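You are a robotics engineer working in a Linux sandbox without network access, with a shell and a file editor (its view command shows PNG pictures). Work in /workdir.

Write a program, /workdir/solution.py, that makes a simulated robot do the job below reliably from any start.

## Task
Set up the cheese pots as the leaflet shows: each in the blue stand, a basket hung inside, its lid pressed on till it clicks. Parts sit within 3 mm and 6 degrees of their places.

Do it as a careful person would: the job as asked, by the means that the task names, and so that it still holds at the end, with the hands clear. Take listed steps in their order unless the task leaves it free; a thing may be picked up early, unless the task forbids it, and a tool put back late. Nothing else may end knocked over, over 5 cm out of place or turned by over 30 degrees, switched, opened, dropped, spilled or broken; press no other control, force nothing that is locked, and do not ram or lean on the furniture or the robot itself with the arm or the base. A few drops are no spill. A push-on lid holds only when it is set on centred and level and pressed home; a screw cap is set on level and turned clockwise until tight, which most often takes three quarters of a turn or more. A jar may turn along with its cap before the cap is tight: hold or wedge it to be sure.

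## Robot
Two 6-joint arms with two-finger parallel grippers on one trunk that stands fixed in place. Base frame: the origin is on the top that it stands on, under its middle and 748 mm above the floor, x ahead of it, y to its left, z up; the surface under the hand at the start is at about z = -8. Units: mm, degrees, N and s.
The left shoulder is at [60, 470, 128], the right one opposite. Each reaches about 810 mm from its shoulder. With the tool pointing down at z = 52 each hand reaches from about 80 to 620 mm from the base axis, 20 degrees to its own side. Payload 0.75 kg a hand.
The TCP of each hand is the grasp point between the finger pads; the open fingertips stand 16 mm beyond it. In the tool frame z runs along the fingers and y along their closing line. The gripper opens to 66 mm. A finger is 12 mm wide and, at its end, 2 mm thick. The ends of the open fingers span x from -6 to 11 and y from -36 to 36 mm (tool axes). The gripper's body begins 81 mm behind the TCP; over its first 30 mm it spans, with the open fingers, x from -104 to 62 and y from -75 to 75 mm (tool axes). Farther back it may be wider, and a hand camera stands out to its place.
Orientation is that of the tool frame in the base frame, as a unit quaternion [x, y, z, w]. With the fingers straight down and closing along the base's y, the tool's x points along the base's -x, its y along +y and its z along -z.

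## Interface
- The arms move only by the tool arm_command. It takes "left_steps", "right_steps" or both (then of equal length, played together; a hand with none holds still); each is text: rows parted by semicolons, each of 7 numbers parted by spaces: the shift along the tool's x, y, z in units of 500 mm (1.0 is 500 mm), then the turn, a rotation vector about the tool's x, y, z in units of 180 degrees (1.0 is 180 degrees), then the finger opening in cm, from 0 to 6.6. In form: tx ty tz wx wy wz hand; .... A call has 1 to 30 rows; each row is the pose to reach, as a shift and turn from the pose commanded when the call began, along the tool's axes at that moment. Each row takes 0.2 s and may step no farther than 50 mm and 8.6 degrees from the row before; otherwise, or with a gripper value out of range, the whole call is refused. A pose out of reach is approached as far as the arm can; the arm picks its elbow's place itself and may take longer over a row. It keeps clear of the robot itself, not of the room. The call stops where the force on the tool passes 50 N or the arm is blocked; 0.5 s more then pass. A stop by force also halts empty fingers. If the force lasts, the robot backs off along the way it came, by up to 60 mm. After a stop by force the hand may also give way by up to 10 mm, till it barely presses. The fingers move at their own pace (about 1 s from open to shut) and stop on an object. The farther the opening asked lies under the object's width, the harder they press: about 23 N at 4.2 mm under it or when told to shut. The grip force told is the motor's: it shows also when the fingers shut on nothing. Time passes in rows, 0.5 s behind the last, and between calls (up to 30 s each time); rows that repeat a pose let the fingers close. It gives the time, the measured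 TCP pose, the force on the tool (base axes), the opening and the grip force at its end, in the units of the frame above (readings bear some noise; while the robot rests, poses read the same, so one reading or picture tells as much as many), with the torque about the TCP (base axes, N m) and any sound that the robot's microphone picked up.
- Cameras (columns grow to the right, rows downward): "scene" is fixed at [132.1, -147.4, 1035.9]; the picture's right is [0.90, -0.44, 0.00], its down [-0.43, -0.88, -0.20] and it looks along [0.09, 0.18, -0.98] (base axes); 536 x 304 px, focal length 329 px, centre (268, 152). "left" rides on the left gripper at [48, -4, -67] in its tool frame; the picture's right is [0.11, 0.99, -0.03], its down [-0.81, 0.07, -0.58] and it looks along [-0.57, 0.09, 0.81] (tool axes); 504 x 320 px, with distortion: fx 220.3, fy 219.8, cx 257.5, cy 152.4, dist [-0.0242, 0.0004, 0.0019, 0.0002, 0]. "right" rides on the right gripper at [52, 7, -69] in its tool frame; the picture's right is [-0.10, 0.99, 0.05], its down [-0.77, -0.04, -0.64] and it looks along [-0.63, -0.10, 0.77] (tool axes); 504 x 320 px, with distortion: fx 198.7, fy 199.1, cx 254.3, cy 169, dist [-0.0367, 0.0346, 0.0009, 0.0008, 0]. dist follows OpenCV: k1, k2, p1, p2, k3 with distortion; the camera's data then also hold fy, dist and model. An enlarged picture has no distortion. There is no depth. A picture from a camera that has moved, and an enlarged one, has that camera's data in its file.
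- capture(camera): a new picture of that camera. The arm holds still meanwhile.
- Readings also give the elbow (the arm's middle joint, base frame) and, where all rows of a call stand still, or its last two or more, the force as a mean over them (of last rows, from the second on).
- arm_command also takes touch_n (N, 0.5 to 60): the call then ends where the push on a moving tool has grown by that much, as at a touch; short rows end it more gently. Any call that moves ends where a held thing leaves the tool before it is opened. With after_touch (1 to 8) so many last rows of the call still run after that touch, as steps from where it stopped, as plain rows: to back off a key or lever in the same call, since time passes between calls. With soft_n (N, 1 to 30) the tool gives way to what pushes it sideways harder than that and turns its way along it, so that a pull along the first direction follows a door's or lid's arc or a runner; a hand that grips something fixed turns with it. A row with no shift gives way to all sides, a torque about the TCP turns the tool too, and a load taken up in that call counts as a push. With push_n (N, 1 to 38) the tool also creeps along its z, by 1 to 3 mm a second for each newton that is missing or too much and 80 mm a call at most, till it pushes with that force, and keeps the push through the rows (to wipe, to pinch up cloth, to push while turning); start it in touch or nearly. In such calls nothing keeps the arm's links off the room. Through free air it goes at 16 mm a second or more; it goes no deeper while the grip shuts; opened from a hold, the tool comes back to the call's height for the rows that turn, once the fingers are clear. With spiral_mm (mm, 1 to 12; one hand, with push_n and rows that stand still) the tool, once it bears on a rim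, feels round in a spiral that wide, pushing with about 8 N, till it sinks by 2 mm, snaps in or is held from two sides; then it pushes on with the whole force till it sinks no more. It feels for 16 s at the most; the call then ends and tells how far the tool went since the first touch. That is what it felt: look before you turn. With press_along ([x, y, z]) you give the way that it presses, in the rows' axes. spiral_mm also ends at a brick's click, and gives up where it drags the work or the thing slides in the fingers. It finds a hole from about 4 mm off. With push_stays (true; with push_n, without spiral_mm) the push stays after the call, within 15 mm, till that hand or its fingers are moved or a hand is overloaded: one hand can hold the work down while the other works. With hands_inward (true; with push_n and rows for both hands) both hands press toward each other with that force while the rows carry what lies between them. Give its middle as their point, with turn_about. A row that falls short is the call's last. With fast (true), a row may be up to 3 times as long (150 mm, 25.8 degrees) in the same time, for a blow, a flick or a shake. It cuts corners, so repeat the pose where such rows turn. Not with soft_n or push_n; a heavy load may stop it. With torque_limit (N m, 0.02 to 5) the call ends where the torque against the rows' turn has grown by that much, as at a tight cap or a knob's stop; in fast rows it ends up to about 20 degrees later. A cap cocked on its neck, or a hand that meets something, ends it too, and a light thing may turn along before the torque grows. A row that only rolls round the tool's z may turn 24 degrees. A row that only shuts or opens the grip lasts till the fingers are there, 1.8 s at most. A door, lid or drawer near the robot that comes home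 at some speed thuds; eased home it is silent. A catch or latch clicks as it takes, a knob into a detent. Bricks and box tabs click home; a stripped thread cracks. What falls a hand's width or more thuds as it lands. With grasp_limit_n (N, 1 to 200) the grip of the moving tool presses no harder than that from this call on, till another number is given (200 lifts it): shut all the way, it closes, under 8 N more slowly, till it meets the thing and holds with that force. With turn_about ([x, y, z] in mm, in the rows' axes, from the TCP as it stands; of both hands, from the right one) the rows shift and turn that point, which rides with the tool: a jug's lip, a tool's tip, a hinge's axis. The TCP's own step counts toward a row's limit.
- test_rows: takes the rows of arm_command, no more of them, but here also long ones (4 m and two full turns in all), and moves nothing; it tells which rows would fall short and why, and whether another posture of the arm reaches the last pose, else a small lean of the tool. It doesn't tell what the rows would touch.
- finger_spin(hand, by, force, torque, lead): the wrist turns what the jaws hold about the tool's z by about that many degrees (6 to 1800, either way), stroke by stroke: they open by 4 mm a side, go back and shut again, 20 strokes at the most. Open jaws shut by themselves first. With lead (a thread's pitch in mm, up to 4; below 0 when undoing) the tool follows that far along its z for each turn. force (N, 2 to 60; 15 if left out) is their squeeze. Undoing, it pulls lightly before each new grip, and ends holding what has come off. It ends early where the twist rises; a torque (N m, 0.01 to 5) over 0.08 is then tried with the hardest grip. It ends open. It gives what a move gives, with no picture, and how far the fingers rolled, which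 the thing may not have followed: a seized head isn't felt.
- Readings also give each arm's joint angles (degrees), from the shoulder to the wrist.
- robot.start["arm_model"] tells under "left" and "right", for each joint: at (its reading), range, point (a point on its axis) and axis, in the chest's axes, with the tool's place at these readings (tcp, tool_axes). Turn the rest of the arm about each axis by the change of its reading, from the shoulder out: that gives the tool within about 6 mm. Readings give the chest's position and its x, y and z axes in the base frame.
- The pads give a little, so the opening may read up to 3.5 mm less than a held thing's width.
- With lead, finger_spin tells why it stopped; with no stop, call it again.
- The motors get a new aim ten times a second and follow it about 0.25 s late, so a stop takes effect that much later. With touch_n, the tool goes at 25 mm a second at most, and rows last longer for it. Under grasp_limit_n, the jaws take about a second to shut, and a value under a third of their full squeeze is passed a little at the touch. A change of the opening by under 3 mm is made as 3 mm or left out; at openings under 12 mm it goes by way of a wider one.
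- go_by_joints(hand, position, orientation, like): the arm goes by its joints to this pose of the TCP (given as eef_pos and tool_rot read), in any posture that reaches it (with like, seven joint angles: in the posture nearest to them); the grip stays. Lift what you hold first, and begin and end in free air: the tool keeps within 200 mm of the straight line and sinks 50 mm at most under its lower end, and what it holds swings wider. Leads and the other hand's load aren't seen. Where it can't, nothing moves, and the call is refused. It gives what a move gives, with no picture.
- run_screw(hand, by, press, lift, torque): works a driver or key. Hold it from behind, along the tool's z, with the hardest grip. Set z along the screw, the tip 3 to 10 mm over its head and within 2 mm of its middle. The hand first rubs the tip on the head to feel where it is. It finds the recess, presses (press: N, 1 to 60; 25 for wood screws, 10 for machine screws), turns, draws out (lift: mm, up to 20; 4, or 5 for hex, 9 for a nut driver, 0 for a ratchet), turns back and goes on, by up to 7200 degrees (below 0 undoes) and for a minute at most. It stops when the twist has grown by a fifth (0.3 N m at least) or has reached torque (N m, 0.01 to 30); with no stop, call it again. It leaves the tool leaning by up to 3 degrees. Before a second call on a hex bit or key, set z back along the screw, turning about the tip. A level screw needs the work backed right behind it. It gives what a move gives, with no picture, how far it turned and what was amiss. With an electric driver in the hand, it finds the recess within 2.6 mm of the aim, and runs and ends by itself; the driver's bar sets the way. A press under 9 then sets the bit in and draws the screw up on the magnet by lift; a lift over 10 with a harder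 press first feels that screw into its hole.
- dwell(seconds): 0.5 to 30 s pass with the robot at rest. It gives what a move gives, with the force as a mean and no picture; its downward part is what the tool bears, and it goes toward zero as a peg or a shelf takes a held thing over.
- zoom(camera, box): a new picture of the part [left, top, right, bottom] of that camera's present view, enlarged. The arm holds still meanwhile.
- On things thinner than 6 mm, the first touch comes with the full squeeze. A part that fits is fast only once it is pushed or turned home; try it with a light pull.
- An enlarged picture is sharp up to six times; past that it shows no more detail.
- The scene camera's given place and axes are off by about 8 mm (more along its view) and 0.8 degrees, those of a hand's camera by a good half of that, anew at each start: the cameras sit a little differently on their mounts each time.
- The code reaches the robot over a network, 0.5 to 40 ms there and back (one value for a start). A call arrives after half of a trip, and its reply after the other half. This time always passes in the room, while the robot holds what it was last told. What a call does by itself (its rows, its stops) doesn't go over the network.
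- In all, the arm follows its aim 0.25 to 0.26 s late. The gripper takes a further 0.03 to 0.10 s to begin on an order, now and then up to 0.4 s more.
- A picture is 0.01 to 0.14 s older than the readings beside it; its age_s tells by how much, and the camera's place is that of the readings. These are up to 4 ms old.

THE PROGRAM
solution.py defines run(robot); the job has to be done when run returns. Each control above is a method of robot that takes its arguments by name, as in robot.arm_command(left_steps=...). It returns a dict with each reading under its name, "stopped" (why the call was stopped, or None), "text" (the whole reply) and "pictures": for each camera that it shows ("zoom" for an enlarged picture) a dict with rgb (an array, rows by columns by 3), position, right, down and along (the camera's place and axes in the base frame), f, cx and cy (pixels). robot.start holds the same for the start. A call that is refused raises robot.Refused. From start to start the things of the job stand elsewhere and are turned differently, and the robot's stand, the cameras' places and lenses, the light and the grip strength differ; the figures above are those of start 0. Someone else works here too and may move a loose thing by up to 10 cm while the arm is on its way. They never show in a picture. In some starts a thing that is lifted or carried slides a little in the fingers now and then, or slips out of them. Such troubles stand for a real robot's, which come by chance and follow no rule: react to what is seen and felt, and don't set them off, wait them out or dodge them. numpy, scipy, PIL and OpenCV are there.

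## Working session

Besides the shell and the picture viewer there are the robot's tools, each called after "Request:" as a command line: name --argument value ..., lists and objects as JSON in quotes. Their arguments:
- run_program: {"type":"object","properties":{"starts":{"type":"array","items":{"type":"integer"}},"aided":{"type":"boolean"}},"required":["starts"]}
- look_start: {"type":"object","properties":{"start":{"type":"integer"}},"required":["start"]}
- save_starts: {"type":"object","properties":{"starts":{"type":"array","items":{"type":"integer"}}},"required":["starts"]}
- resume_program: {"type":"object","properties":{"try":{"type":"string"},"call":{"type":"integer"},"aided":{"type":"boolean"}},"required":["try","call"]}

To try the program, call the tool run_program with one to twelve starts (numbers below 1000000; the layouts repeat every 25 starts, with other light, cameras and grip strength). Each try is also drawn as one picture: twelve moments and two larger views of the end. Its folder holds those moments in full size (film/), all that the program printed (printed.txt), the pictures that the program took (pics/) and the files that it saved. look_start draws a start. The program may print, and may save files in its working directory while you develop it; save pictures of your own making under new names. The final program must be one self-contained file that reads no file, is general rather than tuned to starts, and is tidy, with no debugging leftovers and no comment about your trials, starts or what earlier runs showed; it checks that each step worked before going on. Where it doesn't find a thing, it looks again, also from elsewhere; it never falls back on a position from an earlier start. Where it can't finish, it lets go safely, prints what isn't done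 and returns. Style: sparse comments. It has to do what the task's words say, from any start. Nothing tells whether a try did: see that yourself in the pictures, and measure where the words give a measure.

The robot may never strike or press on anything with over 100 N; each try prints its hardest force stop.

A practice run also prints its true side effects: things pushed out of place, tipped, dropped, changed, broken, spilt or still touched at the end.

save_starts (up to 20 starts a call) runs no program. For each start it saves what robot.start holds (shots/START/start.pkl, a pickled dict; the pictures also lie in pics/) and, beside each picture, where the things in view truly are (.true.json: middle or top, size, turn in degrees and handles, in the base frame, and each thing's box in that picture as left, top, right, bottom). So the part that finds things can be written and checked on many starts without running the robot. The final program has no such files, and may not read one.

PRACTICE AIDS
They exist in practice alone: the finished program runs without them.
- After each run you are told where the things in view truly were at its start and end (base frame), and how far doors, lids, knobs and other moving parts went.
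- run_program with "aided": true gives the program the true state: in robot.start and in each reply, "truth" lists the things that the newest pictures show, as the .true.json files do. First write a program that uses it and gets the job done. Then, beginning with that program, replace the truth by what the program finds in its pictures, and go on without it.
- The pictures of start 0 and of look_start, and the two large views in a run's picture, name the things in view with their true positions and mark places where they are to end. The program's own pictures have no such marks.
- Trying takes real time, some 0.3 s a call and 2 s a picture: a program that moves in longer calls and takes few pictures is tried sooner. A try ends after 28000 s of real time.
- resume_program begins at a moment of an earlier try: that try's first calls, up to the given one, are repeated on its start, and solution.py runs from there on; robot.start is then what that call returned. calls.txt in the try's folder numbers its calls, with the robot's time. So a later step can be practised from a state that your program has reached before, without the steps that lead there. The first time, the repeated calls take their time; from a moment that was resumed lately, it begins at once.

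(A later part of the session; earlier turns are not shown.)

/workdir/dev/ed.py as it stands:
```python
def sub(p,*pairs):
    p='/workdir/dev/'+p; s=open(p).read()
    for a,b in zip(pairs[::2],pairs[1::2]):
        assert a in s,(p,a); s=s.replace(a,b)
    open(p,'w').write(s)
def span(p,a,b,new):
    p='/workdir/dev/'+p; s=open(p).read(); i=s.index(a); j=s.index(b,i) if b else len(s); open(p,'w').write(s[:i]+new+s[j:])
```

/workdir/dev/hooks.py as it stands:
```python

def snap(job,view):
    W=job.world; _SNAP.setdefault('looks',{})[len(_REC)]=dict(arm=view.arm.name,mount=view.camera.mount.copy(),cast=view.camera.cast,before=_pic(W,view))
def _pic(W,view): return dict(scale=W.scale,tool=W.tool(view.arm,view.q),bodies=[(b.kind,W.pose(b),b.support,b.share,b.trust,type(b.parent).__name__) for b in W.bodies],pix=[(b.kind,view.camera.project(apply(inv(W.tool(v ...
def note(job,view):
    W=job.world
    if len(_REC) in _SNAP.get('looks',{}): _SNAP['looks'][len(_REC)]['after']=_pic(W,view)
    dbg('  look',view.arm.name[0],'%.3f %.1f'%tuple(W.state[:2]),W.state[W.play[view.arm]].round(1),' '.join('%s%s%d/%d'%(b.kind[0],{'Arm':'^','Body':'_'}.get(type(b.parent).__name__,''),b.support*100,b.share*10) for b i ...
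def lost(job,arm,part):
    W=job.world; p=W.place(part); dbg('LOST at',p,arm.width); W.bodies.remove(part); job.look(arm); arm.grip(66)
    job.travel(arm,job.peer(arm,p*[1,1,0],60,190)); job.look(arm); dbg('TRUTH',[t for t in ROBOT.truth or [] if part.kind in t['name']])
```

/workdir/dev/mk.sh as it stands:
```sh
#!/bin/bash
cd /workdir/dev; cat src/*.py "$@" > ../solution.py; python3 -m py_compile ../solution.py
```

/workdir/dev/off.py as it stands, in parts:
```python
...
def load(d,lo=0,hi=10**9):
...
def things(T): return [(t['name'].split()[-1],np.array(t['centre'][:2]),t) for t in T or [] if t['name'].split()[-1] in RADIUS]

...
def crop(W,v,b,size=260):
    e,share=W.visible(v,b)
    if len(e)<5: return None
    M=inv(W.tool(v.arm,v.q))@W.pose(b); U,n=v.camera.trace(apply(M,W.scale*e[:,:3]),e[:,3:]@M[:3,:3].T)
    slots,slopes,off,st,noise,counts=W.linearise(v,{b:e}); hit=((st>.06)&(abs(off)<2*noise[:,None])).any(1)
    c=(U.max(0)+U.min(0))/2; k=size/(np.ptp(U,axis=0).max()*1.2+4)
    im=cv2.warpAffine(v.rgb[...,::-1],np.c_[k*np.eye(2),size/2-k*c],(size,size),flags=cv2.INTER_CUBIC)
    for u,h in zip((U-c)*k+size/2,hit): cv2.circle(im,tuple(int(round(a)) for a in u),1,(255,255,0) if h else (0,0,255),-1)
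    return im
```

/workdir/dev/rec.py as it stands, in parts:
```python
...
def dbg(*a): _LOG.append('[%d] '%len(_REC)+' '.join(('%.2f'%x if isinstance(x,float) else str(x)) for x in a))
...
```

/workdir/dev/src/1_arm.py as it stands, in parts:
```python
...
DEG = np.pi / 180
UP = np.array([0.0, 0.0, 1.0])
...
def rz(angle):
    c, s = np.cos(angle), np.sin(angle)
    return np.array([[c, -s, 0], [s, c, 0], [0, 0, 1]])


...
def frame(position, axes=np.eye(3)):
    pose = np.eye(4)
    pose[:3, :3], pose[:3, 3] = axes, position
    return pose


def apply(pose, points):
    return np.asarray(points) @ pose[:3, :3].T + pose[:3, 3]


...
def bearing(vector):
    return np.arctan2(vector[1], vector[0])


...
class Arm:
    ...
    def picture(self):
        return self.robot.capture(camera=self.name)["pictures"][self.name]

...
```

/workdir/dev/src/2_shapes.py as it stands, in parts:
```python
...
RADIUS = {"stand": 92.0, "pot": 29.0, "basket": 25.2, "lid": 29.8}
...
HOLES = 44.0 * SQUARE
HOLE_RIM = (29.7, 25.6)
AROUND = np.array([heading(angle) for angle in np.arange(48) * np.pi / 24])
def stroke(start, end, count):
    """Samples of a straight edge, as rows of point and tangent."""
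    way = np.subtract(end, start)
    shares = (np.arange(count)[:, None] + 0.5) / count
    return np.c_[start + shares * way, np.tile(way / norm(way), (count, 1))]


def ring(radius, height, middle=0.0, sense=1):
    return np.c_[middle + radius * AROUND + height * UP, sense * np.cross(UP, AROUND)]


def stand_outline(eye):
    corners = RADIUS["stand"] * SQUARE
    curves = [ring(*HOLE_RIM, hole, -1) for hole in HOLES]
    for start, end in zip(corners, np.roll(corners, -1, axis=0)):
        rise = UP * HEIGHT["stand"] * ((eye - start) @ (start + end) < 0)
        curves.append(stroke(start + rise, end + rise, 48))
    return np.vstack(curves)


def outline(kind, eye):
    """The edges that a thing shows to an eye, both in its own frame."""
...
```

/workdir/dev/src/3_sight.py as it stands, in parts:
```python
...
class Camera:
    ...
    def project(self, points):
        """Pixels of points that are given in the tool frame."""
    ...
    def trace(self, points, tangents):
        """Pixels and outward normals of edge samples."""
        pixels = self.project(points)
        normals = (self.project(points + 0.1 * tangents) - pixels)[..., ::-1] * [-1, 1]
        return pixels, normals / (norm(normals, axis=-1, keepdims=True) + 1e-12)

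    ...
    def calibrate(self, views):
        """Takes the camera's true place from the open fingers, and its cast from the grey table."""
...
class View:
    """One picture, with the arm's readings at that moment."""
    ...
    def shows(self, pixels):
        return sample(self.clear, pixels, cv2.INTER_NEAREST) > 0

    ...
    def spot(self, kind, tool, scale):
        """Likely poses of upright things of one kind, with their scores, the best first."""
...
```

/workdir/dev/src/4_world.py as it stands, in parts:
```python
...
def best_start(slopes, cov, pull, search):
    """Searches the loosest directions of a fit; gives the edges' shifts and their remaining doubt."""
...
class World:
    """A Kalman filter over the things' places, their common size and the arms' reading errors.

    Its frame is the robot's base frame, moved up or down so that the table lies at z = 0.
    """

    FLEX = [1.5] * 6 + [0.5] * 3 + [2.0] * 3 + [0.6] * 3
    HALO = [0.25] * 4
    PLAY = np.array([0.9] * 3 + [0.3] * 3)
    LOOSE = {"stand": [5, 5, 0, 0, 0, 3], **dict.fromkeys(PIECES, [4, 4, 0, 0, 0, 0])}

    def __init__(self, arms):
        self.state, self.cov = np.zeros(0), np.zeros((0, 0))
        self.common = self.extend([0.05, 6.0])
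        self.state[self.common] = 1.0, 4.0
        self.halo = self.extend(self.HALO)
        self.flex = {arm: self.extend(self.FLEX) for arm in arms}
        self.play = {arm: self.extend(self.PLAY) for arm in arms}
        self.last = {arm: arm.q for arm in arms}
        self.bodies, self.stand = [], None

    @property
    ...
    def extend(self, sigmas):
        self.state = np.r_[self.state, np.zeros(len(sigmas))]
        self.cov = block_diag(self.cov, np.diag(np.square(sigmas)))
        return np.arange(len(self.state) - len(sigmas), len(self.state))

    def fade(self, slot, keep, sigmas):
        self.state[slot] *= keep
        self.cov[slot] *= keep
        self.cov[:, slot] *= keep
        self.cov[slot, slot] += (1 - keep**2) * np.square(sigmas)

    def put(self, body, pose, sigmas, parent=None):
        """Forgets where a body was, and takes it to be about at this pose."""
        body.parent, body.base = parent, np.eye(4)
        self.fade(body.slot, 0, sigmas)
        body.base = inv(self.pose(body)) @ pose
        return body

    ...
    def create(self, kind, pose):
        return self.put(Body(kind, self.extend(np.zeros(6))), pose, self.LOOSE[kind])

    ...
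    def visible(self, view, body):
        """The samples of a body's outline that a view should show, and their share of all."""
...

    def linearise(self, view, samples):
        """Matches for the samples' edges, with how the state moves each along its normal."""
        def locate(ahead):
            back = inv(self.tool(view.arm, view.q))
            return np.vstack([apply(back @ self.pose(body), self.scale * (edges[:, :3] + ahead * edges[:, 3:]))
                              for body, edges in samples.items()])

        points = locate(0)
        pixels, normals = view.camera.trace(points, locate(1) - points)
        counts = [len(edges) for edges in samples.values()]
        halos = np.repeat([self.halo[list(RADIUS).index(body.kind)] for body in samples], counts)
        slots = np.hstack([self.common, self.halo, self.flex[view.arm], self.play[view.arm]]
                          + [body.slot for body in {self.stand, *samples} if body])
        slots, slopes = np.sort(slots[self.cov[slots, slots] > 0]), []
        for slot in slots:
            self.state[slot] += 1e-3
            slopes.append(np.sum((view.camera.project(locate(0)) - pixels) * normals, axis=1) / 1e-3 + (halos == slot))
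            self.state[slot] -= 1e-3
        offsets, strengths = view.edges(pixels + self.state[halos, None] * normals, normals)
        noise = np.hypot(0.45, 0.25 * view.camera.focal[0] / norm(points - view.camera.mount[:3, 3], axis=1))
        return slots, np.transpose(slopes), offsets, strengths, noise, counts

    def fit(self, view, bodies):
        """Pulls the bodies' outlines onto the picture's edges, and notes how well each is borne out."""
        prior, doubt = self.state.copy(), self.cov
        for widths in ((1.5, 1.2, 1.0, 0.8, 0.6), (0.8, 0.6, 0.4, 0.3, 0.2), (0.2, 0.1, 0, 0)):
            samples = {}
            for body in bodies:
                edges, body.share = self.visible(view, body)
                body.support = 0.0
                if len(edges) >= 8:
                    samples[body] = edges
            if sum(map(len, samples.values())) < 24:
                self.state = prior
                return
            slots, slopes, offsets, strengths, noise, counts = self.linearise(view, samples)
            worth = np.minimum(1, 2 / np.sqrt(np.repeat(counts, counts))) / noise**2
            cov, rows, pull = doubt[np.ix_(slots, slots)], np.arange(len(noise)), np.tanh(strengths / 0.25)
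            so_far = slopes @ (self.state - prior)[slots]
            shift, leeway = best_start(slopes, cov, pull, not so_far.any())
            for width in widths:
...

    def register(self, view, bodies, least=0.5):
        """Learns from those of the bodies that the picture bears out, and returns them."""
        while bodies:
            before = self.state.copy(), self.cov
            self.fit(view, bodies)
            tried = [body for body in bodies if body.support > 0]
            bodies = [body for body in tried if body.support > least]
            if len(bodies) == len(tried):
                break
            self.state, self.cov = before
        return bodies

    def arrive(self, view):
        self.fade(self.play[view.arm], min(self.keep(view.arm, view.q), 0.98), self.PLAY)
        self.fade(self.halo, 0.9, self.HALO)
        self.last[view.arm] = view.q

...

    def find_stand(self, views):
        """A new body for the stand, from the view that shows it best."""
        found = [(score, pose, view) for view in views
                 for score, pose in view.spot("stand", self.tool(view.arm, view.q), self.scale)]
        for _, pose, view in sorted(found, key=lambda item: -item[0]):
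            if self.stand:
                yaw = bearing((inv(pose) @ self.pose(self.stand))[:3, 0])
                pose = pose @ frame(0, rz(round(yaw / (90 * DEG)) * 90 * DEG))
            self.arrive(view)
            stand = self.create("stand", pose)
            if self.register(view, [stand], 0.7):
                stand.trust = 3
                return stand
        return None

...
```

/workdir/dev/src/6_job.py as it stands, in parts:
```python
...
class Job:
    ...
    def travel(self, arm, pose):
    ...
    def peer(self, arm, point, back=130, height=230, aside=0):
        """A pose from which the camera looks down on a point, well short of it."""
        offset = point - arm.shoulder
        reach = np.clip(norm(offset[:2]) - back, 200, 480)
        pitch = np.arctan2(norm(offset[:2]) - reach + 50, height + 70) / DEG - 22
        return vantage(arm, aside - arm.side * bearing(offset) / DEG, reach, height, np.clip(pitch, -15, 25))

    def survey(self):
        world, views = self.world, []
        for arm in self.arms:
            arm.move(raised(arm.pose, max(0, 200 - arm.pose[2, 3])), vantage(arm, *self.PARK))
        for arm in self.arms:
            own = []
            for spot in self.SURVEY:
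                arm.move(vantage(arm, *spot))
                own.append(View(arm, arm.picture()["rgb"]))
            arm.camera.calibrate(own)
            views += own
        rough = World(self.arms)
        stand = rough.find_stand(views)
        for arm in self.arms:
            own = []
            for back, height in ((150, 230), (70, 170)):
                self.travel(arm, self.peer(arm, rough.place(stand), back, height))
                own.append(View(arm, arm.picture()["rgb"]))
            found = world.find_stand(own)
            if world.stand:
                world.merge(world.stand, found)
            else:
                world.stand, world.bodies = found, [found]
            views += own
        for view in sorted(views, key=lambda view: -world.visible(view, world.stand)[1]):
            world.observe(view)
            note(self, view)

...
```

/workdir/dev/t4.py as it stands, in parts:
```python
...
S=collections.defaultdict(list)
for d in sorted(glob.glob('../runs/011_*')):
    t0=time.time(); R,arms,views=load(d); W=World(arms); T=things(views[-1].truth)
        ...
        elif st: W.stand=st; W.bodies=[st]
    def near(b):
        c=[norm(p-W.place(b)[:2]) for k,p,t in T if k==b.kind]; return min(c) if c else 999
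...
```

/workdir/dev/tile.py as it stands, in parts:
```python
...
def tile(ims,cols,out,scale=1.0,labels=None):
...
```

View /workdir/dev/t.png

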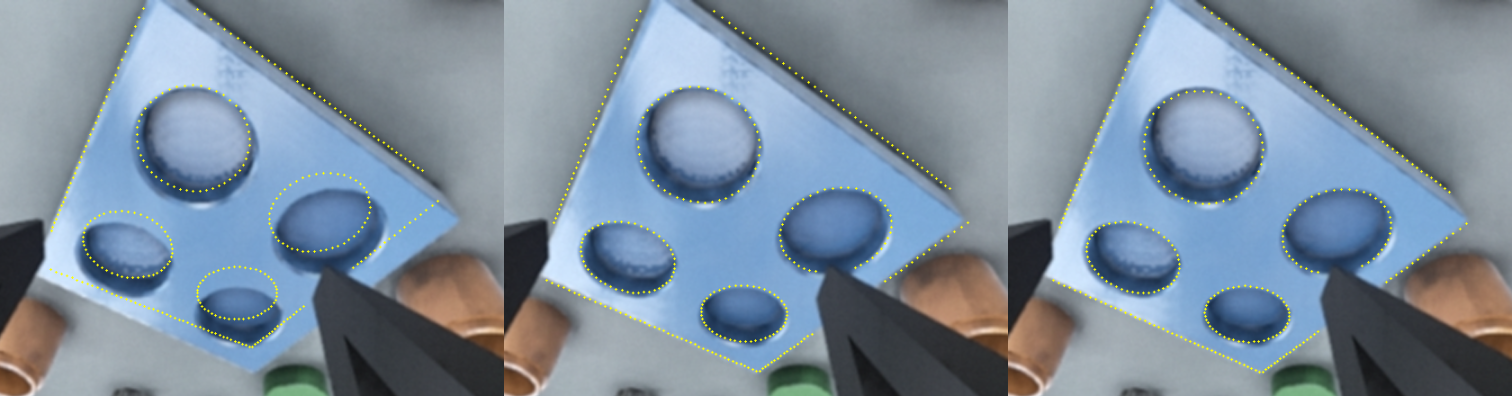

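```bash
cd /workdir/dev && python3 - <<'E'
from ed import *
sub('src/2_shapes.py','HOLE_RIM = (29.7, 25.6)','HOLE_RIM = (30.3, 26.3)',
'as rows of point and tangent.','as rows of point, tangent and the edge\'s own width.',
'np.tile(way / norm(way), (count, 1))]','np.tile([*way / norm(way), 0.25], (count, 1))]',
'''def ring(radius, height, middle=0.0, sense=1):
    return np.c_[middle + radius * AROUND + height * UP, sense * np.cross(UP, AROUND)]''',
'''def ring(radius, height, middle=0.0, sense=1, width=0.25):
    return np.c_[middle + radius * AROUND + height * UP, sense * np.cross(UP, AROUND), [width] * len(AROUND)]''',
'ring(*HOLE_RIM, hole, -1)','ring(*HOLE_RIM, hole, -1, 1.0)')
span('src/4_world.py','    def linearise(','    def register(','''    def linearise(self, view, samples):
        """Pixels, normals and noise of edge samples, and how the state's slots move them."""
        def locate(ahead):
            back = inv(self.tool(view.arm, view.q))
            return np.vstack([apply(back @ self.pose(body), self.scale * (edges[:, :3] + ahead * edges[:, 3:6]))
                              for body, edges in samples.items()])

        points = locate(0)
        pixels, normals = view.camera.trace(points, locate(1) - points)
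        halos = np.hstack([[self.halo[body.kind]] * len(edges) for body, edges in samples.items()])
        slots = np.unique(np.hstack([self.common, halos, self.flex[view.arm], self.play[view.arm]]
                                    + [body.slot for body in (self.stand, *samples) if body]))
        slots, slopes = slots[self.cov[slots, slots] > 0], []
        for slot in slots:
            self.state[slot] += 1e-3
            moved = view.camera.project(locate(0)) - pixels
            self.state[slot] -= 1e-3
            slopes.append(np.sum(moved * normals, axis=1) / 1e-3 + (halos == slot))
        widths = np.hstack([edges[:, 6] for edges in samples.values()])
        noise = np.hypot(0.45, widths * view.camera.focal[0] / norm(points - view.camera.mount[:3, 3], axis=1))
        return pixels + self.state[halos, None] * normals, normals, noise, slots, np.transpose(slopes)

    def gain(self, slots, slopes, weights):
        weighted = slopes.T * weights
        mixed = np.eye(len(slots)) + weighted @ slopes @ self.cov[np.ix_(slots, slots)]
        return self.cov[:, slots] @ inv(mixed) @ weighted

    def tighten(self, gain, slots, slopes):
        cov = self.cov - gain @ slopes @ self.cov[slots]
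        self.cov = (cov + cov.T) / 2

    def fit(self, view, bodies):
        """Pulls the bodies' outlines onto the picture's edges, and notes how well each is borne out."""
        prior = self.state.copy()
        for widths in ((1.5, 1.2, 1.0, 0.8, 0.6), (0.8, 0.6, 0.4, 0.3, 0.2), (0.2, 0.1, 0, 0)):
            samples = {}
            for body in bodies:
                edges, body.share = self.visible(view, body)
                body.support = 0.0
                if len(edges) >= 8:
                    samples[body] = edges
            counts = [len(edges) for edges in samples.values()]
            if sum(counts) < 24:
                self.state = prior
                return
            pixels, normals, noise, slots, slopes = self.linearise(view, samples)
            offsets, strengths = view.edges(pixels, normals)
            worth = np.minimum(1, 2 / np.sqrt(np.repeat(counts, counts))) / noise**2
            rows, pull = np.arange(len(noise)), np.tanh(strengths / 0.25)
            so_far = slopes @ (self.state - prior)[slots]
            shift, leeway = best_start(slopes, self.cov[np.ix_(slots, slots)], pull, widths[0] > 1)
            for width in widths:
                window = np.hypot(1.5 * noise, width * leeway)[:, None]
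                fits = pull * np.exp(-0.5 * ((offsets - shift[:, None]) / window) ** 2)
                chosen = fits.argmax(axis=1)
                gain = self.gain(slots, slopes, worth * fits[rows, chosen])
                change = gain @ (offsets[rows, chosen] + so_far)
                shift = slopes @ change[slots] - so_far
            self.state = prior + change
        self.tighten(gain, slots, slopes)
        hits = ((strengths > 0.08) & (abs(offsets - shift[:, None]) < 2 * noise[:, None])).any(axis=1)
        for body, own in zip(samples, np.split(hits, np.cumsum(counts))):
            body.support = own.mean()

''')
span('src/4_world.py','    def find_stand(',None,'''    def tie(self, view, body, pose, size):
        """Roughly matches a body to where it seems to be, at a pose in the tool frame."""
        edges = outline(body.kind, apply(inv(pose), view.camera.mount[:3, 3]) / size)
        seeming = view.camera.project(apply(pose, size * edges[:, :3]))
        for _ in range(3):
            pixels, normals, _, slots, slopes = self.linearise(view, {body: edges})
            gain = self.gain(slots, slopes, view.shows(seeming[None])[0] / (12 * len(edges)))
            self.state = self.state + gain @ np.sum((seeming - pixels) * normals, axis=1)
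            self.tighten(gain, slots, slopes)

    def find_stand(self, views, anew):
        """Finds the stand in the view that shows it best, either anew or as the other arm knows it."""
        found = []
        for view, size in itertools.product(views, (0.88, 0.94, 1.0, 1.06, 1.12)):
            tool = self.tool(view.arm, view.q)
            found += [(score, view, tool, pose, size) for score, pose in view.spot("stand", tool, size)]
        for _, view, tool, pose, size in sorted(found, key=lambda item: -item[0])[:8]:
            before = self.state.copy(), self.cov.copy(), self.stand.base
            yaw = bearing((inv(pose) @ self.pose(self.stand))[:3, 0])
            pose = pose @ frame(0, rz(round(yaw / (90 * DEG)) * 90 * DEG))
            if anew:
                self.put(self.stand, pose, self.LOOSE["stand"])
            self.arrive(view)
            self.tie(view, self.stand, inv(tool) @ pose, size)
            if self.register(view, [self.stand], 0.75):
                return True
            self.state, self.cov, self.stand.base = before
        return False
''')
sub('src/4_world.py','self.halo = self.extend(self.HALO)','self.halo = dict(zip(RADIUS, self.extend(self.HALO)))','self.fade(self.halo,','self.fade(list(self.halo.values()),',
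'        self.bodies, self.stand = [], None\n','        self.stand, self.bodies = self.create("stand", np.eye(4)), []\n','(self.stand, *samples) if body]','(self.stand, *samples)]','"stand": [5, 5, 0, 0, 0, 3]','"stand": [30, 30, 0, 0, 0, 10]')
span('src/6_job.py','        rough = World','        for view in sorted(views','''        _, rough = max((found for view in views for found in view.spot("stand", world.tool(view.arm, view.q), 1.0)),
                       key=lambda found: found[0])
        for arm in self.arms:
            own = []
            for back, height in ((150, 230), (70, 170)):
                self.travel(arm, self.peer(arm, rough[:3, 3], back, height))
                own.append(View(arm, arm.picture()["rgb"]))
            assert world.find_stand(own, anew=not world.bodies)
            world.bodies = [world.stand]
            views += own
''')
sub('off.py','e[:,3:]@','e[:,3:6]@','slots,slopes,off,st,noise,counts=W.linearise(v,{b:e});','px,nn,noise,_,_=W.linearise(v,{b:e}); off,st=v.edges(px,nn);')
span('t4.py',"for d in sorted","    def near",'''for d in sorted(sum((glob.glob('../runs/'+a) for a in sys.argv[1:]),[])):
    t0=time.time(); R,arms,views=load(d,3,43 if '011' in d else 41); W=World(arms); T=things(views[-1].truth)
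    for a in arms:
        V=[v for v in views if v.arm is a]; a.camera.calibrate(V[:7]); ok=W.find_stand(V[7:] or V[3:6],not W.bodies); W.bodies=[W.stand]*ok
        print(d[-7:],ok and '%.2f'%W.stand.support,end='; ')
    W.bodies=[W.stand]
''')
E
export OMP_NUM_THREADS=1 OPENBLAS_NUM_THREADS=1; python3 t4.py '011*' | cut -c1-200 | head -10 > /tmp/o5 & python3 t4.py '01[23]*' | cut -c1-200 | head -7; wait; cat /tmp/o5; ./mk.sh hooks.py rec.py
```

```text
Traceback (most recent call last):
  File "/workdir/dev/t4.py", line 7, in <module>
    V=[v for v in views if v.arm is a]; a.camera.calibrate(V[:7]); ok=W.find_stand(V[7:] or V[3:6],not W.bodies); W.bodies=[W.stand]*ok
                                        ~~~~~~~~~~~~~~~~~~^^^^^^^
  File "/workdir/dev/src/3_sight.py", line 59, in calibrate
    pixels, normals = self.trace(edges[:, :3] - shifts[:, None], edges[:, 3:])
                      ~~~~~~~~~~^^^^^^^^^^^^^^^^^^^^^^^^^^^^^^^^^^^^^^^^^^^^^^
  File "/workdir/dev/src/3_sight.py", line 39, in trace
    normals = (self.project(points + 0.1 * tangents) - pixels)[..., ::-1] * [-1, 1]
                            ~~~~~~~^~~~~~~~~~~~~~~~
ValueError: operands could not be broadcast together with shapes (9261,84,3) (84,4) 
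Traceback (most recent call last):
  File "/workdir/dev/t4.py", line 7, in <module>
    V=[v for v in views if v.arm is a]; a.camera.calibrate(V[:7]); ok=W.find_stand(V[7:] or V[3:6],not W.bodies); W.bodies=[W.stand]*ok
                                        ~~~~~~~~~~~~~~~~~~^^^^^^^
  File "/workdir/dev/src/3_sight.py", line 59, in calibrate
    pixels, normals = self.trace(edges[:, :3] - shifts[:, None], edges[:, 3:])
                      ~~~~~~~~~~^^^^^^^^^^^^^^^^^^^^^^^^^^^^^^^^^^^^^^^^^^^^^^
  File "/workdir/dev/src/3_sight.py", line 39, in trace
    normals = (self.project(points + 0.1 * tangents) - pixels)[..., ::-1] * [-1, 1]
                            ~~~~~~~^~~~~~~~~~~~~~~~
ValueError: operands could not be broadcast together with shapes (9261,84,3) (84,4) 
```

```bash
cd /workdir/dev && sed -i 's/shifts\[:, None\], edges\[:, 3:\])/shifts[:, None], edges[:, 3:6])/' src/3_sight.py; export OMP_NUM_THREADS=1 OPENBLAS_NUM_THREADS=1; python3 t4.py '011*' | cut -c1-200 | head -10 > /tmp/o5 & python3 t4.py '01[23]*' | cut -c1-200 | head -7; wait; cat /tmp/o5; ./mk.sh hooks.py rec.py
```

```text
_start0 1.00; _start0 0.98; n 13 13 false [] trust 3333333333332 err 1.0 1.5 zoom 1.004 scale 0.965/0.978 19s
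_start1 0.98; _start1 1.00; n 13 13 false [] trust 3333333333321 err 0.7 1.2 zoom 1.002 scale 0.994/1.005 17s
_start2 0.97; _start2 0.99; n 13 13 false [] trust 3333333333333 err 1.2 1.8 zoom 1.004 scale 1.019/1.033 18s
_start3 0.97; _start3 1.00; n 13 13 false [] trust 3333333332333 err 1.1 1.5 zoom 1.004 scale 1.025/1.043 18s
_start4 0.99; _start4 0.99; n 13 13 false [] trust 3333332333331 err 0.7 1.6 zoom 0.999 scale 1.034/1.043 17s
_start5 0.83; _start5 0.98; n 13 13 false [] trust 3333333333222 err 1.1 1.9 zoom 1.004 scale 1.043/1.060 18s
_start6 1.00; _start6 0.98; n 13 13 false [] trust 3333333333231 err 2.2 3.6 zoom 1.008 scale 1.062/1.082 19s
_start1 0.96; _start1 0.98; n 13 13 false [] trust 3323333333311 err 1.5 3.0 zoom 1.005 scale 0.990/1.005 19s
start12 0.97; start12 0.99; n 12 12 false [('pot', 3, [145.0, 25.0])] trust 333233333333 err 0.7 1.0 zoom 0.999 scale 0.924/0.935 20s
start14 False; start14 0.95; n 13 13 false [] trust 3333333333333 err 0.8 1.7 zoom 0.999 scale 0.915/0.924 20s
start16 0.97; start16 1.00; n 13 13 false [] trust 3333333322233 err 0.8 1.2 zoom 1.001 scale 1.003/1.016 19s
start18 0.98; start18 1.00; n 12 13 false [] trust 333333233331 err 0.6 0.9 zoom 1.000 scale 0.945/0.957 20s
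_start2 1.00; _start2 0.92; n 13 13 false [] trust 3333333333333 err 1.3 2.1 zoom 1.005 scale 1.017/1.033 20s
start20 1.00; start20 0.98; n 12 13 false [] trust 333333331221 err 0.7 1.1 zoom 0.998 scale 0.978/0.984 20s
start22 0.99; start22 0.97; n 12 13 false [] trust 333333332333 err 2.2 3.1 zoom 1.009 scale 1.013/1.033 19s
_start3 0.79; _start3 0.93; n 13 13 false [] trust 3333333332333 err 1.6 2.5 zoom 1.006 scale 1.020/1.043 21s
_start8 0.90; _start8 0.98; n 13 13 false [] trust 3333333332211 err 0.6 1.1 zoom 1.000 scale 1.000/1.016 21s
```

Request:
run_program --starts '[6,7,8,9,10,11,12,14]' --aided true

```text
start 6: the program ran to its end; ended at 512 s after 285 calls; force stops 0; side effects: none; picture: runs/014_start6/film.png
truly, at the start (base frame, mm): blue stoneware stand middle [298.0, -46.0, 8.0], turned -89.0 degrees; brown cheese pot middle [461.0, 5.0, 26.0], turned -150.0 degrees; white draining basket middle [346.0, -308.0, 20.0], turned 22.0 degrees; brown cheese pot middle [215.0, -241.0, 26.0], turned -64.0 degrees; white draining basket middle [106.0, -203.0, 20.0], turned 60.0 degrees; brown cheese pot middle [303.0, 154.0, 26.0], turned -114.0 degrees; white draining basket middle [166.0, 251.0, 20.0], turned 95.0 degrees; brown cheese pot middle [265.0, 394.0, 26.0], turned -120.0 degrees; white draining basket middle [441.0, -272.0, 20.0], turned 86.0 degrees; green lid middle [407.0, 197.0, 5.0], turned -51.0 degrees; green lid middle [464.0, 321.0, 5.0], turned -149.0 degrees; green lid middle [533.0, -309.0, 5.0], turned 156.0 degrees; green lid middle [466.0, -166.0, 5.0], turned -73.0 degrees; cheese pot leaflet middle [647.0, -37.0, 135.0], turned -94.0 degrees
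truly, at the end (base frame, mm): blue stoneware stand middle [298.0, -46.0, 8.0], turned -89.0 degrees; brown cheese pot middle [251.0, -93.0, 37.0], turned -171.0 degrees; brown cheese pot middle [346.0, -92.0, 37.0], turned -67.0 degrees; brown cheese pot middle [346.0, 2.0, 37.0], turned -116.0 degrees; brown cheese pot middle [250.0, 1.0, 37.0], turned -166.0 degrees; green lid middle [346.0, 2.0, 74.0], turned -71.0 degrees; green lid middle [250.0, 1.0, 74.0], turned 166.0 degrees; green lid middle [346.0, -92.0, 74.0], turned -170.0 degrees; green lid middle [251.0, -93.0, 74.0], turned -46.0 degrees; draining rack middle [597.0, -514.0, 4.0], turned -94.0 degrees; white whey tray middle [660.0, 420.0, 4.0], turned -95.0 degrees

start 7: the program ran to its end; ended at 543 s after 306 calls; force stops 0; side effects: none; picture: runs/014_start7/film.png
truly, at the start (base frame, mm): blue stoneware stand middle [272.0, 66.0, 6.0], turned 92.0 degrees; brown cheese pot middle [243.0, 260.0, 22.0], turned 58.0 degrees; white draining basket middle [470.0, 170.0, 17.0], turned 41.0 degrees; brown cheese pot middle [301.0, -349.0, 22.0], turned 27.0 degrees; white draining basket middle [426.0, 70.0, 17.0], turned -79.0 degrees; brown cheese pot middle [290.0, -149.0, 22.0], turned -95.0 degrees; white draining basket middle [311.0, 237.0, 17.0], turned -55.0 degrees; brown cheese pot middle [430.0, -266.0, 22.0], turned -162.0 degrees; white draining basket middle [406.0, -72.0, 17.0], turned -68.0 degrees; green lid middle [373.0, 330.0, 3.0], turned 48.0 degrees; green lid middle [536.0, 303.0, 3.0], turned 95.0 degrees; green lid middle [421.0, -162.0, 3.0], turned 73.0 degrees; green lid middle [320.0, -235.0, 3.0], turned -58.0 degrees; cheese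 pot leaflet middle [647.0, -4.0, 115.0], turned -77.0 degrees; white whey tray middle [580.0, 527.0, 4.0], turned -84.0 degrees
truly, at the end (base frame, mm): blue stoneware stand middle [272.0, 67.0, 6.0], turned 91.0 degrees; brown cheese pot middle [315.0, 111.0, 32.0], turned 51.0 degrees; brown cheese pot middle [229.0, 110.0, 32.0], turned 73.0 degrees; brown cheese pot middle [230.0, 25.0, 32.0], turned -79.0 degrees; brown cheese pot middle [316.0, 24.0, 32.0], turned -127.0 degrees; green lid middle [315.0, 111.0, 65.0], turned 20.0 degrees; green lid middle [229.0, 110.0, 65.0], turned 56.0 degrees; green lid middle [230.0, 25.0, 65.0], turned 104.0 degrees; green lid middle [316.0, 24.0, 65.0], turned -38.0 degrees; white whey tray middle [580.0, 527.0, 4.0], turned -84.0 degrees

start 8: the program ran to its end; ended at 133 s after 71 calls; force stops 0; side effects: none; picture: runs/014_start8/film.png
truly, at the start (base frame, mm): blue stoneware stand middle [223.0, 33.0, 11.0], turned -94.0 degrees; brown cheese pot middle [376.0, 40.0, 28.0], turned 70.0 degrees; white draining basket middle [154.0, 194.0, 22.0], turned -38.0 degrees; brown cheese pot middle [290.0, -248.0, 28.0], turned 20.0 degrees; white draining basket middle [59.0, -291.0, 22.0], turned 1.0 degrees; brown cheese pot middle [141.0, -179.0, 28.0], turned -115.0 degrees; white draining basket middle [393.0, -96.0, 22.0], turned 101.0 degrees; brown cheese pot middle [109.0, 283.0, 28.0], turned -47.0 degrees; white draining basket middle [205.0, 410.0, 22.0], turned -106.0 degrees; green lid middle [329.0, 169.0, 8.0], turned 83.0 degrees; green lid middle [297.0, 285.0, 8.0], turned 163.0 degrees; green lid middle [283.0, -122.0, 8.0], turned -85.0 degrees; green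 lid middle [202.0, -380.0, 8.0], turned 25.0 degrees; cheese pot leaflet middle [534.0, 22.0, 133.0], turned -90.0 degrees; draining rack middle [487.0, -468.0, 8.0], turned -84.0 degrees
truly, at the end (base frame, mm): blue stoneware stand middle [223.0, 33.0, 11.0], turned -94.0 degrees; brown cheese pot middle [376.0, 40.0, 28.0], turned 70.0 degrees; white draining basket middle [154.0, 194.0, 22.0], turned -38.0 degrees; brown cheese pot middle [176.0, -9.0, 39.0], turned 52.0 degrees; white draining basket middle [59.0, -291.0, 22.0], turned 1.0 degrees; brown cheese pot middle [222.0, -158.0, 26.0], turned 174.0 degrees; white draining basket middle [393.0, -96.0, 22.0], turned 101.0 degrees; brown cheese pot middle [109.0, 283.0, 28.0], turned -47.0 degrees; white draining basket middle [205.0, 410.0, 22.0], turned -106.0 degrees; green lid middle [329.0, 169.0, 8.0], turned 83.0 degrees; green lid middle [297.0, 285.0, 8.0], turned 163.0 degrees; green lid middle [285.0, -122.0, 8.0], turned -84.0 degrees; green lid middle [202.0, -380.0, 8.0], turned 25.0 degrees; white whey tray middle [460.0, 471.0, 7.0], turned -78.0 degrees; cheese pot leaflet middle [534.0, 22.0, 133.0], turned -90.0 degrees

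start 9: the program ran to its end; ended at 586 s after 329 calls; force stops 0; side effects: none; picture: runs/014_start9/film.png
truly, at the start (base frame, mm): 
truly, at the end (base frame, mm):

start 10: the program ran to its end; ended at 566 s after 327 calls; force stops 0; side effects: none; picture: runs/014_start10/film.png
truly, at the start (base frame, mm): blue stoneware stand middle [288.0, -155.0, 13.0], turned -92.0 degrees; brown cheese pot middle [349.0, 37.0, 31.0], turned -34.0 degrees; white draining basket middle [418.0, -336.0, 24.0], turned -130.0 degrees; brown cheese pot middle [209.0, -436.0, 31.0], turned -147.0 degrees; white draining basket middle [354.0, 173.0, 24.0], turned 167.0 degrees; brown cheese pot middle [257.0, 76.0, 31.0], turned -113.0 degrees; white draining basket middle [455.0, -212.0, 24.0], turned 151.0 degrees; brown cheese pot middle [463.0, -79.0, 31.0], turned 148.0 degrees; white draining basket middle [497.0, -364.0, 24.0], turned -85.0 degrees; green lid middle [441.0, 79.0, 10.0], turned -89.0 degrees; green lid middle [517.0, 144.0, 10.0], turned -97.0 degrees; green lid middle [360.0, -451.0, 10.0], turned -171.0 degrees; green lid middle [344.0, -346.0, 10.0], turned 66.0 degrees; white whey tray middle [590.0, 354.0, 8.0], turned -88.0 degrees; draining rack middle [606.0, -597.0, 9.0], turned -91.0 degrees
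truly, at the end (base frame, mm): blue stoneware stand middle [288.0, -153.0, 13.0], turned -91.0 degrees; brown cheese pot middle [333.0, -201.0, 41.0], turned -49.0 degrees; white draining basket middle [334.0, -200.0, 58.0], turned -107.0 degrees; brown cheese pot middle [243.0, -107.0, 41.0], turned -98.0 degrees; brown cheese pot middle [241.0, -199.0, 41.0], turned -127.0 degrees; white draining basket middle [243.0, -198.0, 58.0], turned 174.0 degrees; brown cheese pot middle [335.0, -109.0, 41.0], turned 156.0 degrees; green lid middle [243.0, -107.0, 77.0], turned -115.0 degrees; green lid middle [335.0, -109.0, 77.0], turned -126.0 degrees; green lid middle [241.0, -199.0, 77.0], turned -121.0 degrees; green lid middle [333.0, -201.0, 77.0], turned 86.0 degrees; white whey tray middle [590.0, 354.0, 8.0], turned -88.0 degrees; draining rack middle [606.0, -597.0, 9.0], turned -91.0 degrees

start 11: the program ran to its end; ended at 577 s after 324 calls; force stops 0; side effects: none; picture: runs/014_start11/film.png
truly, at the start (base frame, mm): blue stoneware stand middle [275.0, -74.0, 4.0], turned -92.0 degrees; brown cheese pot middle [333.0, -314.0, 20.0], turned 119.0 degrees; white draining basket middle [234.0, -226.0, 15.0], turned -88.0 degrees; brown cheese pot middle [47.0, 131.0, 20.0], turned 15.0 degrees; white draining basket middle [167.0, 204.0, 15.0], turned 97.0 degrees; brown cheese pot middle [432.0, 172.0, 20.0], turned 2.0 degrees; white draining basket middle [252.0, 146.0, 15.0], turned 16.0 degrees; brown cheese pot middle [224.0, -372.0, 20.0], turned -95.0 degrees; white draining basket middle [351.0, -224.0, 15.0], turned 50.0 degrees; green lid middle [423.0, -5.0, 1.0], turned -147.0 degrees; green lid middle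 [362.0, 323.0, 1.0], turned 29.0 degrees; green lid middle [118.0, -249.0, 1.0], turned -27.0 degrees; green lid middle [412.0, -119.0, 1.0], turned 97.0 degrees; cheese pot leaflet middle [603.0, -67.0, 127.0], turned -90.0 degrees
truly, at the end (base frame, mm): blue stoneware stand middle [275.0, -73.0, 4.0], turned -92.0 degrees; brown cheese pot middle [233.0, -114.0, 30.0], turned 150.0 degrees; brown cheese pot middle [-11.0, 167.0, 20.0], turned 15.0 degrees; brown cheese pot middle [235.0, -31.0, 30.0], turned -30.0 degrees; white draining basket middle [317.0, -38.0, 24.0], turned 14.0 degrees; brown cheese pot middle [315.0, -117.0, 30.0], turned -76.0 degrees; green lid middle [315.0, -117.0, 61.0], turned -145.0 degrees; green lid middle [235.0, -31.0, 61.0], turned -15.0 degrees; green lid middle [317.0, -38.0, 40.0], turned -43.0 degrees; green lid middle [233.0, -114.0, 61.0], turned 116.0 degrees; draining rack middle [561.0, -533.0, 2.0], turned -83.0 degrees; white whey tray middle [583.0, 413.0, 2.0], turned -90.0 degrees

start 12: the program ran to its end; ended at 101 s after 52 calls; force stops 0; side effects: none; picture: runs/014_start12/film.png
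truly, at the start (base frame, mm): blue stoneware stand middle [325.0, -8.0, 5.0], turned -65.0 degrees; white draining basket middle [115.0, -232.0, 15.0], turned 84.0 degrees; brown cheese pot middle [86.0, 174.0, 21.0], turned -13.0 degrees; white draining basket middle [506.0, -3.0, 15.0], turned 0.0 degrees; brown cheese pot middle [283.0, -332.0, 21.0], turned -152.0 degrees; white draining basket middle [222.0, -240.0, 15.0], turned 157.0 degrees; brown cheese pot middle [192.0, 270.0, 21.0], turned -35.0 degrees; white draining basket middle [345.0, -310.0, 15.0], turned -121.0 degrees; green lid middle [411.0, 114.0, 2.0], turned -71.0 degrees; green lid middle [175.0, 143.0, 2.0], turned -47.0 degrees; green lid middle [451.0, -170.0, 2.0], turned 18.0 degrees; green lid middle [505.0, -294.0, 2.0], turned 87.0 degrees; cheese pot leaflet middle [638.0, 68.0, 118.0], turned -87.0 degrees
truly, at the end (base frame, mm): blue stoneware stand middle [325.0, -8.0, 5.0], turned -65.0 degrees; brown cheese pot middle [145.0, 27.0, 21.0], turned 162.0 degrees; white draining basket middle [115.0, -232.0, 15.0], turned 84.0 degrees; brown cheese pot middle [86.0, 174.0, 21.0], turned -13.0 degrees; white draining basket middle [506.0, -3.0, 15.0], turned 0.0 degrees; brown cheese pot middle [283.0, -340.0, 21.0], turned -154.0 degrees; white draining basket middle [222.0, -240.0, 15.0], turned 157.0 degrees; brown cheese pot middle [192.0, 270.0, 21.0], turned -35.0 degrees; white draining basket middle [345.0, -310.0, 15.0], turned -121.0 degrees; green lid middle [411.0, 114.0, 2.0], turned -71.0 degrees; green lid middle [175.0, 143.0, 2.0], turned -47.0 degrees; green lid middle [451.0, -170.0, 2.0], turned 18.0 degrees; green lid middle [505.0, -294.0, 2.0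], turned 87.0 degrees; white whey tray middle [535.0, 458.0, 2.0], turned -86.0 degrees

start 14: the program ran to its end; ended at 488 s after 270 calls; force stops 0; side effects: none; picture: runs/014_start14/film.png
truly, at the start (base frame, mm): blue stoneware stand middle [277.0, -154.0, 13.0], turned -18.0 degrees; brown cheese pot middle [368.0, 198.0, 28.0], turned 160.0 degrees; white draining basket middle [251.0, 259.0, 23.0], turned -19.0 degrees; brown cheese pot middle [299.0, -473.0, 28.0], turned 5.0 degrees; white draining basket middle [475.0, -68.0, 23.0], turned -128.0 degrees; brown cheese pot middle [267.0, -325.0, 28.0], turned -78.0 degrees; white draining basket middle [163.0, -347.0, 23.0], turned 140.0 degrees; brown cheese pot middle [126.0, 230.0, 28.0], turned 65.0 degrees; white draining basket middle [238.0, 114.0, 23.0], turned 62.0 degrees; green lid middle [398.0, 115.0, 10.0], turned 54.0 degrees; green lid middle [358.0, 38.0, 10.0], turned 81.0 degrees; green lid middle [488.0, -204.0, 10.0], turned 177.0 degrees; green lid middle [442.0, -380.0, 10.0], turned -83.0 degrees; white whey tray middle [597.0, 408.0, 10.0], turned -88.0 degrees; draining rack middle [576.0, -532.0, 10.0], turned -134.0 degrees
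truly, at the end (base frame, mm): blue stoneware stand middle [280.0, -157.0, 13.0], turned -18.0 degrees; brown cheese pot middle [332.0, -130.0, 38.0], turned 138.0 degrees; brown cheese pot middle [233.0, -186.0, 43.0], turned 59.0 degrees; brown cheese pot middle [306.0, -208.0, 38.0], turned -68.0 degrees; brown cheese pot middle [253.0, -107.0, 38.0], turned 68.0 degrees; green lid middle [253.0, -107.0, 69.0], turned 29.0 degrees; green lid middle [306.0, -208.0, 69.0], turned 68.0 degrees; green lid middle [241.0, -190.0, 73.0], turned -162.0 degrees; green lid middle [332.0, -130.0, 69.0], turned -44.0 degrees; draining rack middle [576.0, -532.0, 10.0], turned -134.0 degrees; white whey tray middle [597.0, 408.0, 10.0], turned -88.0 degrees
```

```bash
cd /workdir; cat > dev/rep.sh <<'E'
#!/bin/bash
for d in $(ls -dv /workdir/runs/$1_*); do echo "== $(basename $d) moves $(grep -c MOVE $d/dbg.txt) snaps $(grep -c "'snap'" $d/dbg.txt) aligns $(grep -c ' align' $d/dbg.txt)"; grep -E "REPLY|BLOCKED|SETBACK|LOST|MISSING|MOVE.*None|Error|ODD|placed.* 0\.[0-6].$" $d/dbg.txt | grep -v -E "'heard': 'snap'}|REPLY \{'stopped'" | cut -c1-${2:-170}; done
E
chmod +x dev/rep.sh; dev/rep.sh 014
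```

```text
== 014_start6 moves 12 snaps 4 aligns 36
== 014_start7 moves 12 snaps 4 aligns 40
== 014_start8 moves 2 snaps 0 aligns 3
[67] SETBACK stopped in row 11 (right hand): the held thing left the tool; the commanded pose is now the measured one
[67] LOST at [259.17 -19.43  52.67] 54.10
== 014_start9 moves 12 snaps 4 aligns 40
[272] BLOCKED [2.65 0.58 0.99] [ 2.6 -3.2 10.5]
== 014_start10 moves 12 snaps 4 aligns 41
== 014_start11 moves 12 snaps 3 aligns 40
[97] placed pot [0. 0. 0. 0. 0. 0.] 0.26
[135] placed basket [0. 0. 0. 0. 0. 0.] 0.40
[282] placed lid [0. 0. 0. 0. 0. 0.] 0.48
== 014_start12 moves 1 snaps 0 aligns 1
[48] SETBACK stopped in row 6 (right hand): the held thing left the tool; the commanded pose is now the measured one
[48] LOST at [ 288.54 -334.     31.36] 49.30
== 014_start14 moves 12 snaps 4 aligns 32
[247] placed lid [0. 0. 0. 0. 0. 0.] 0.16
```

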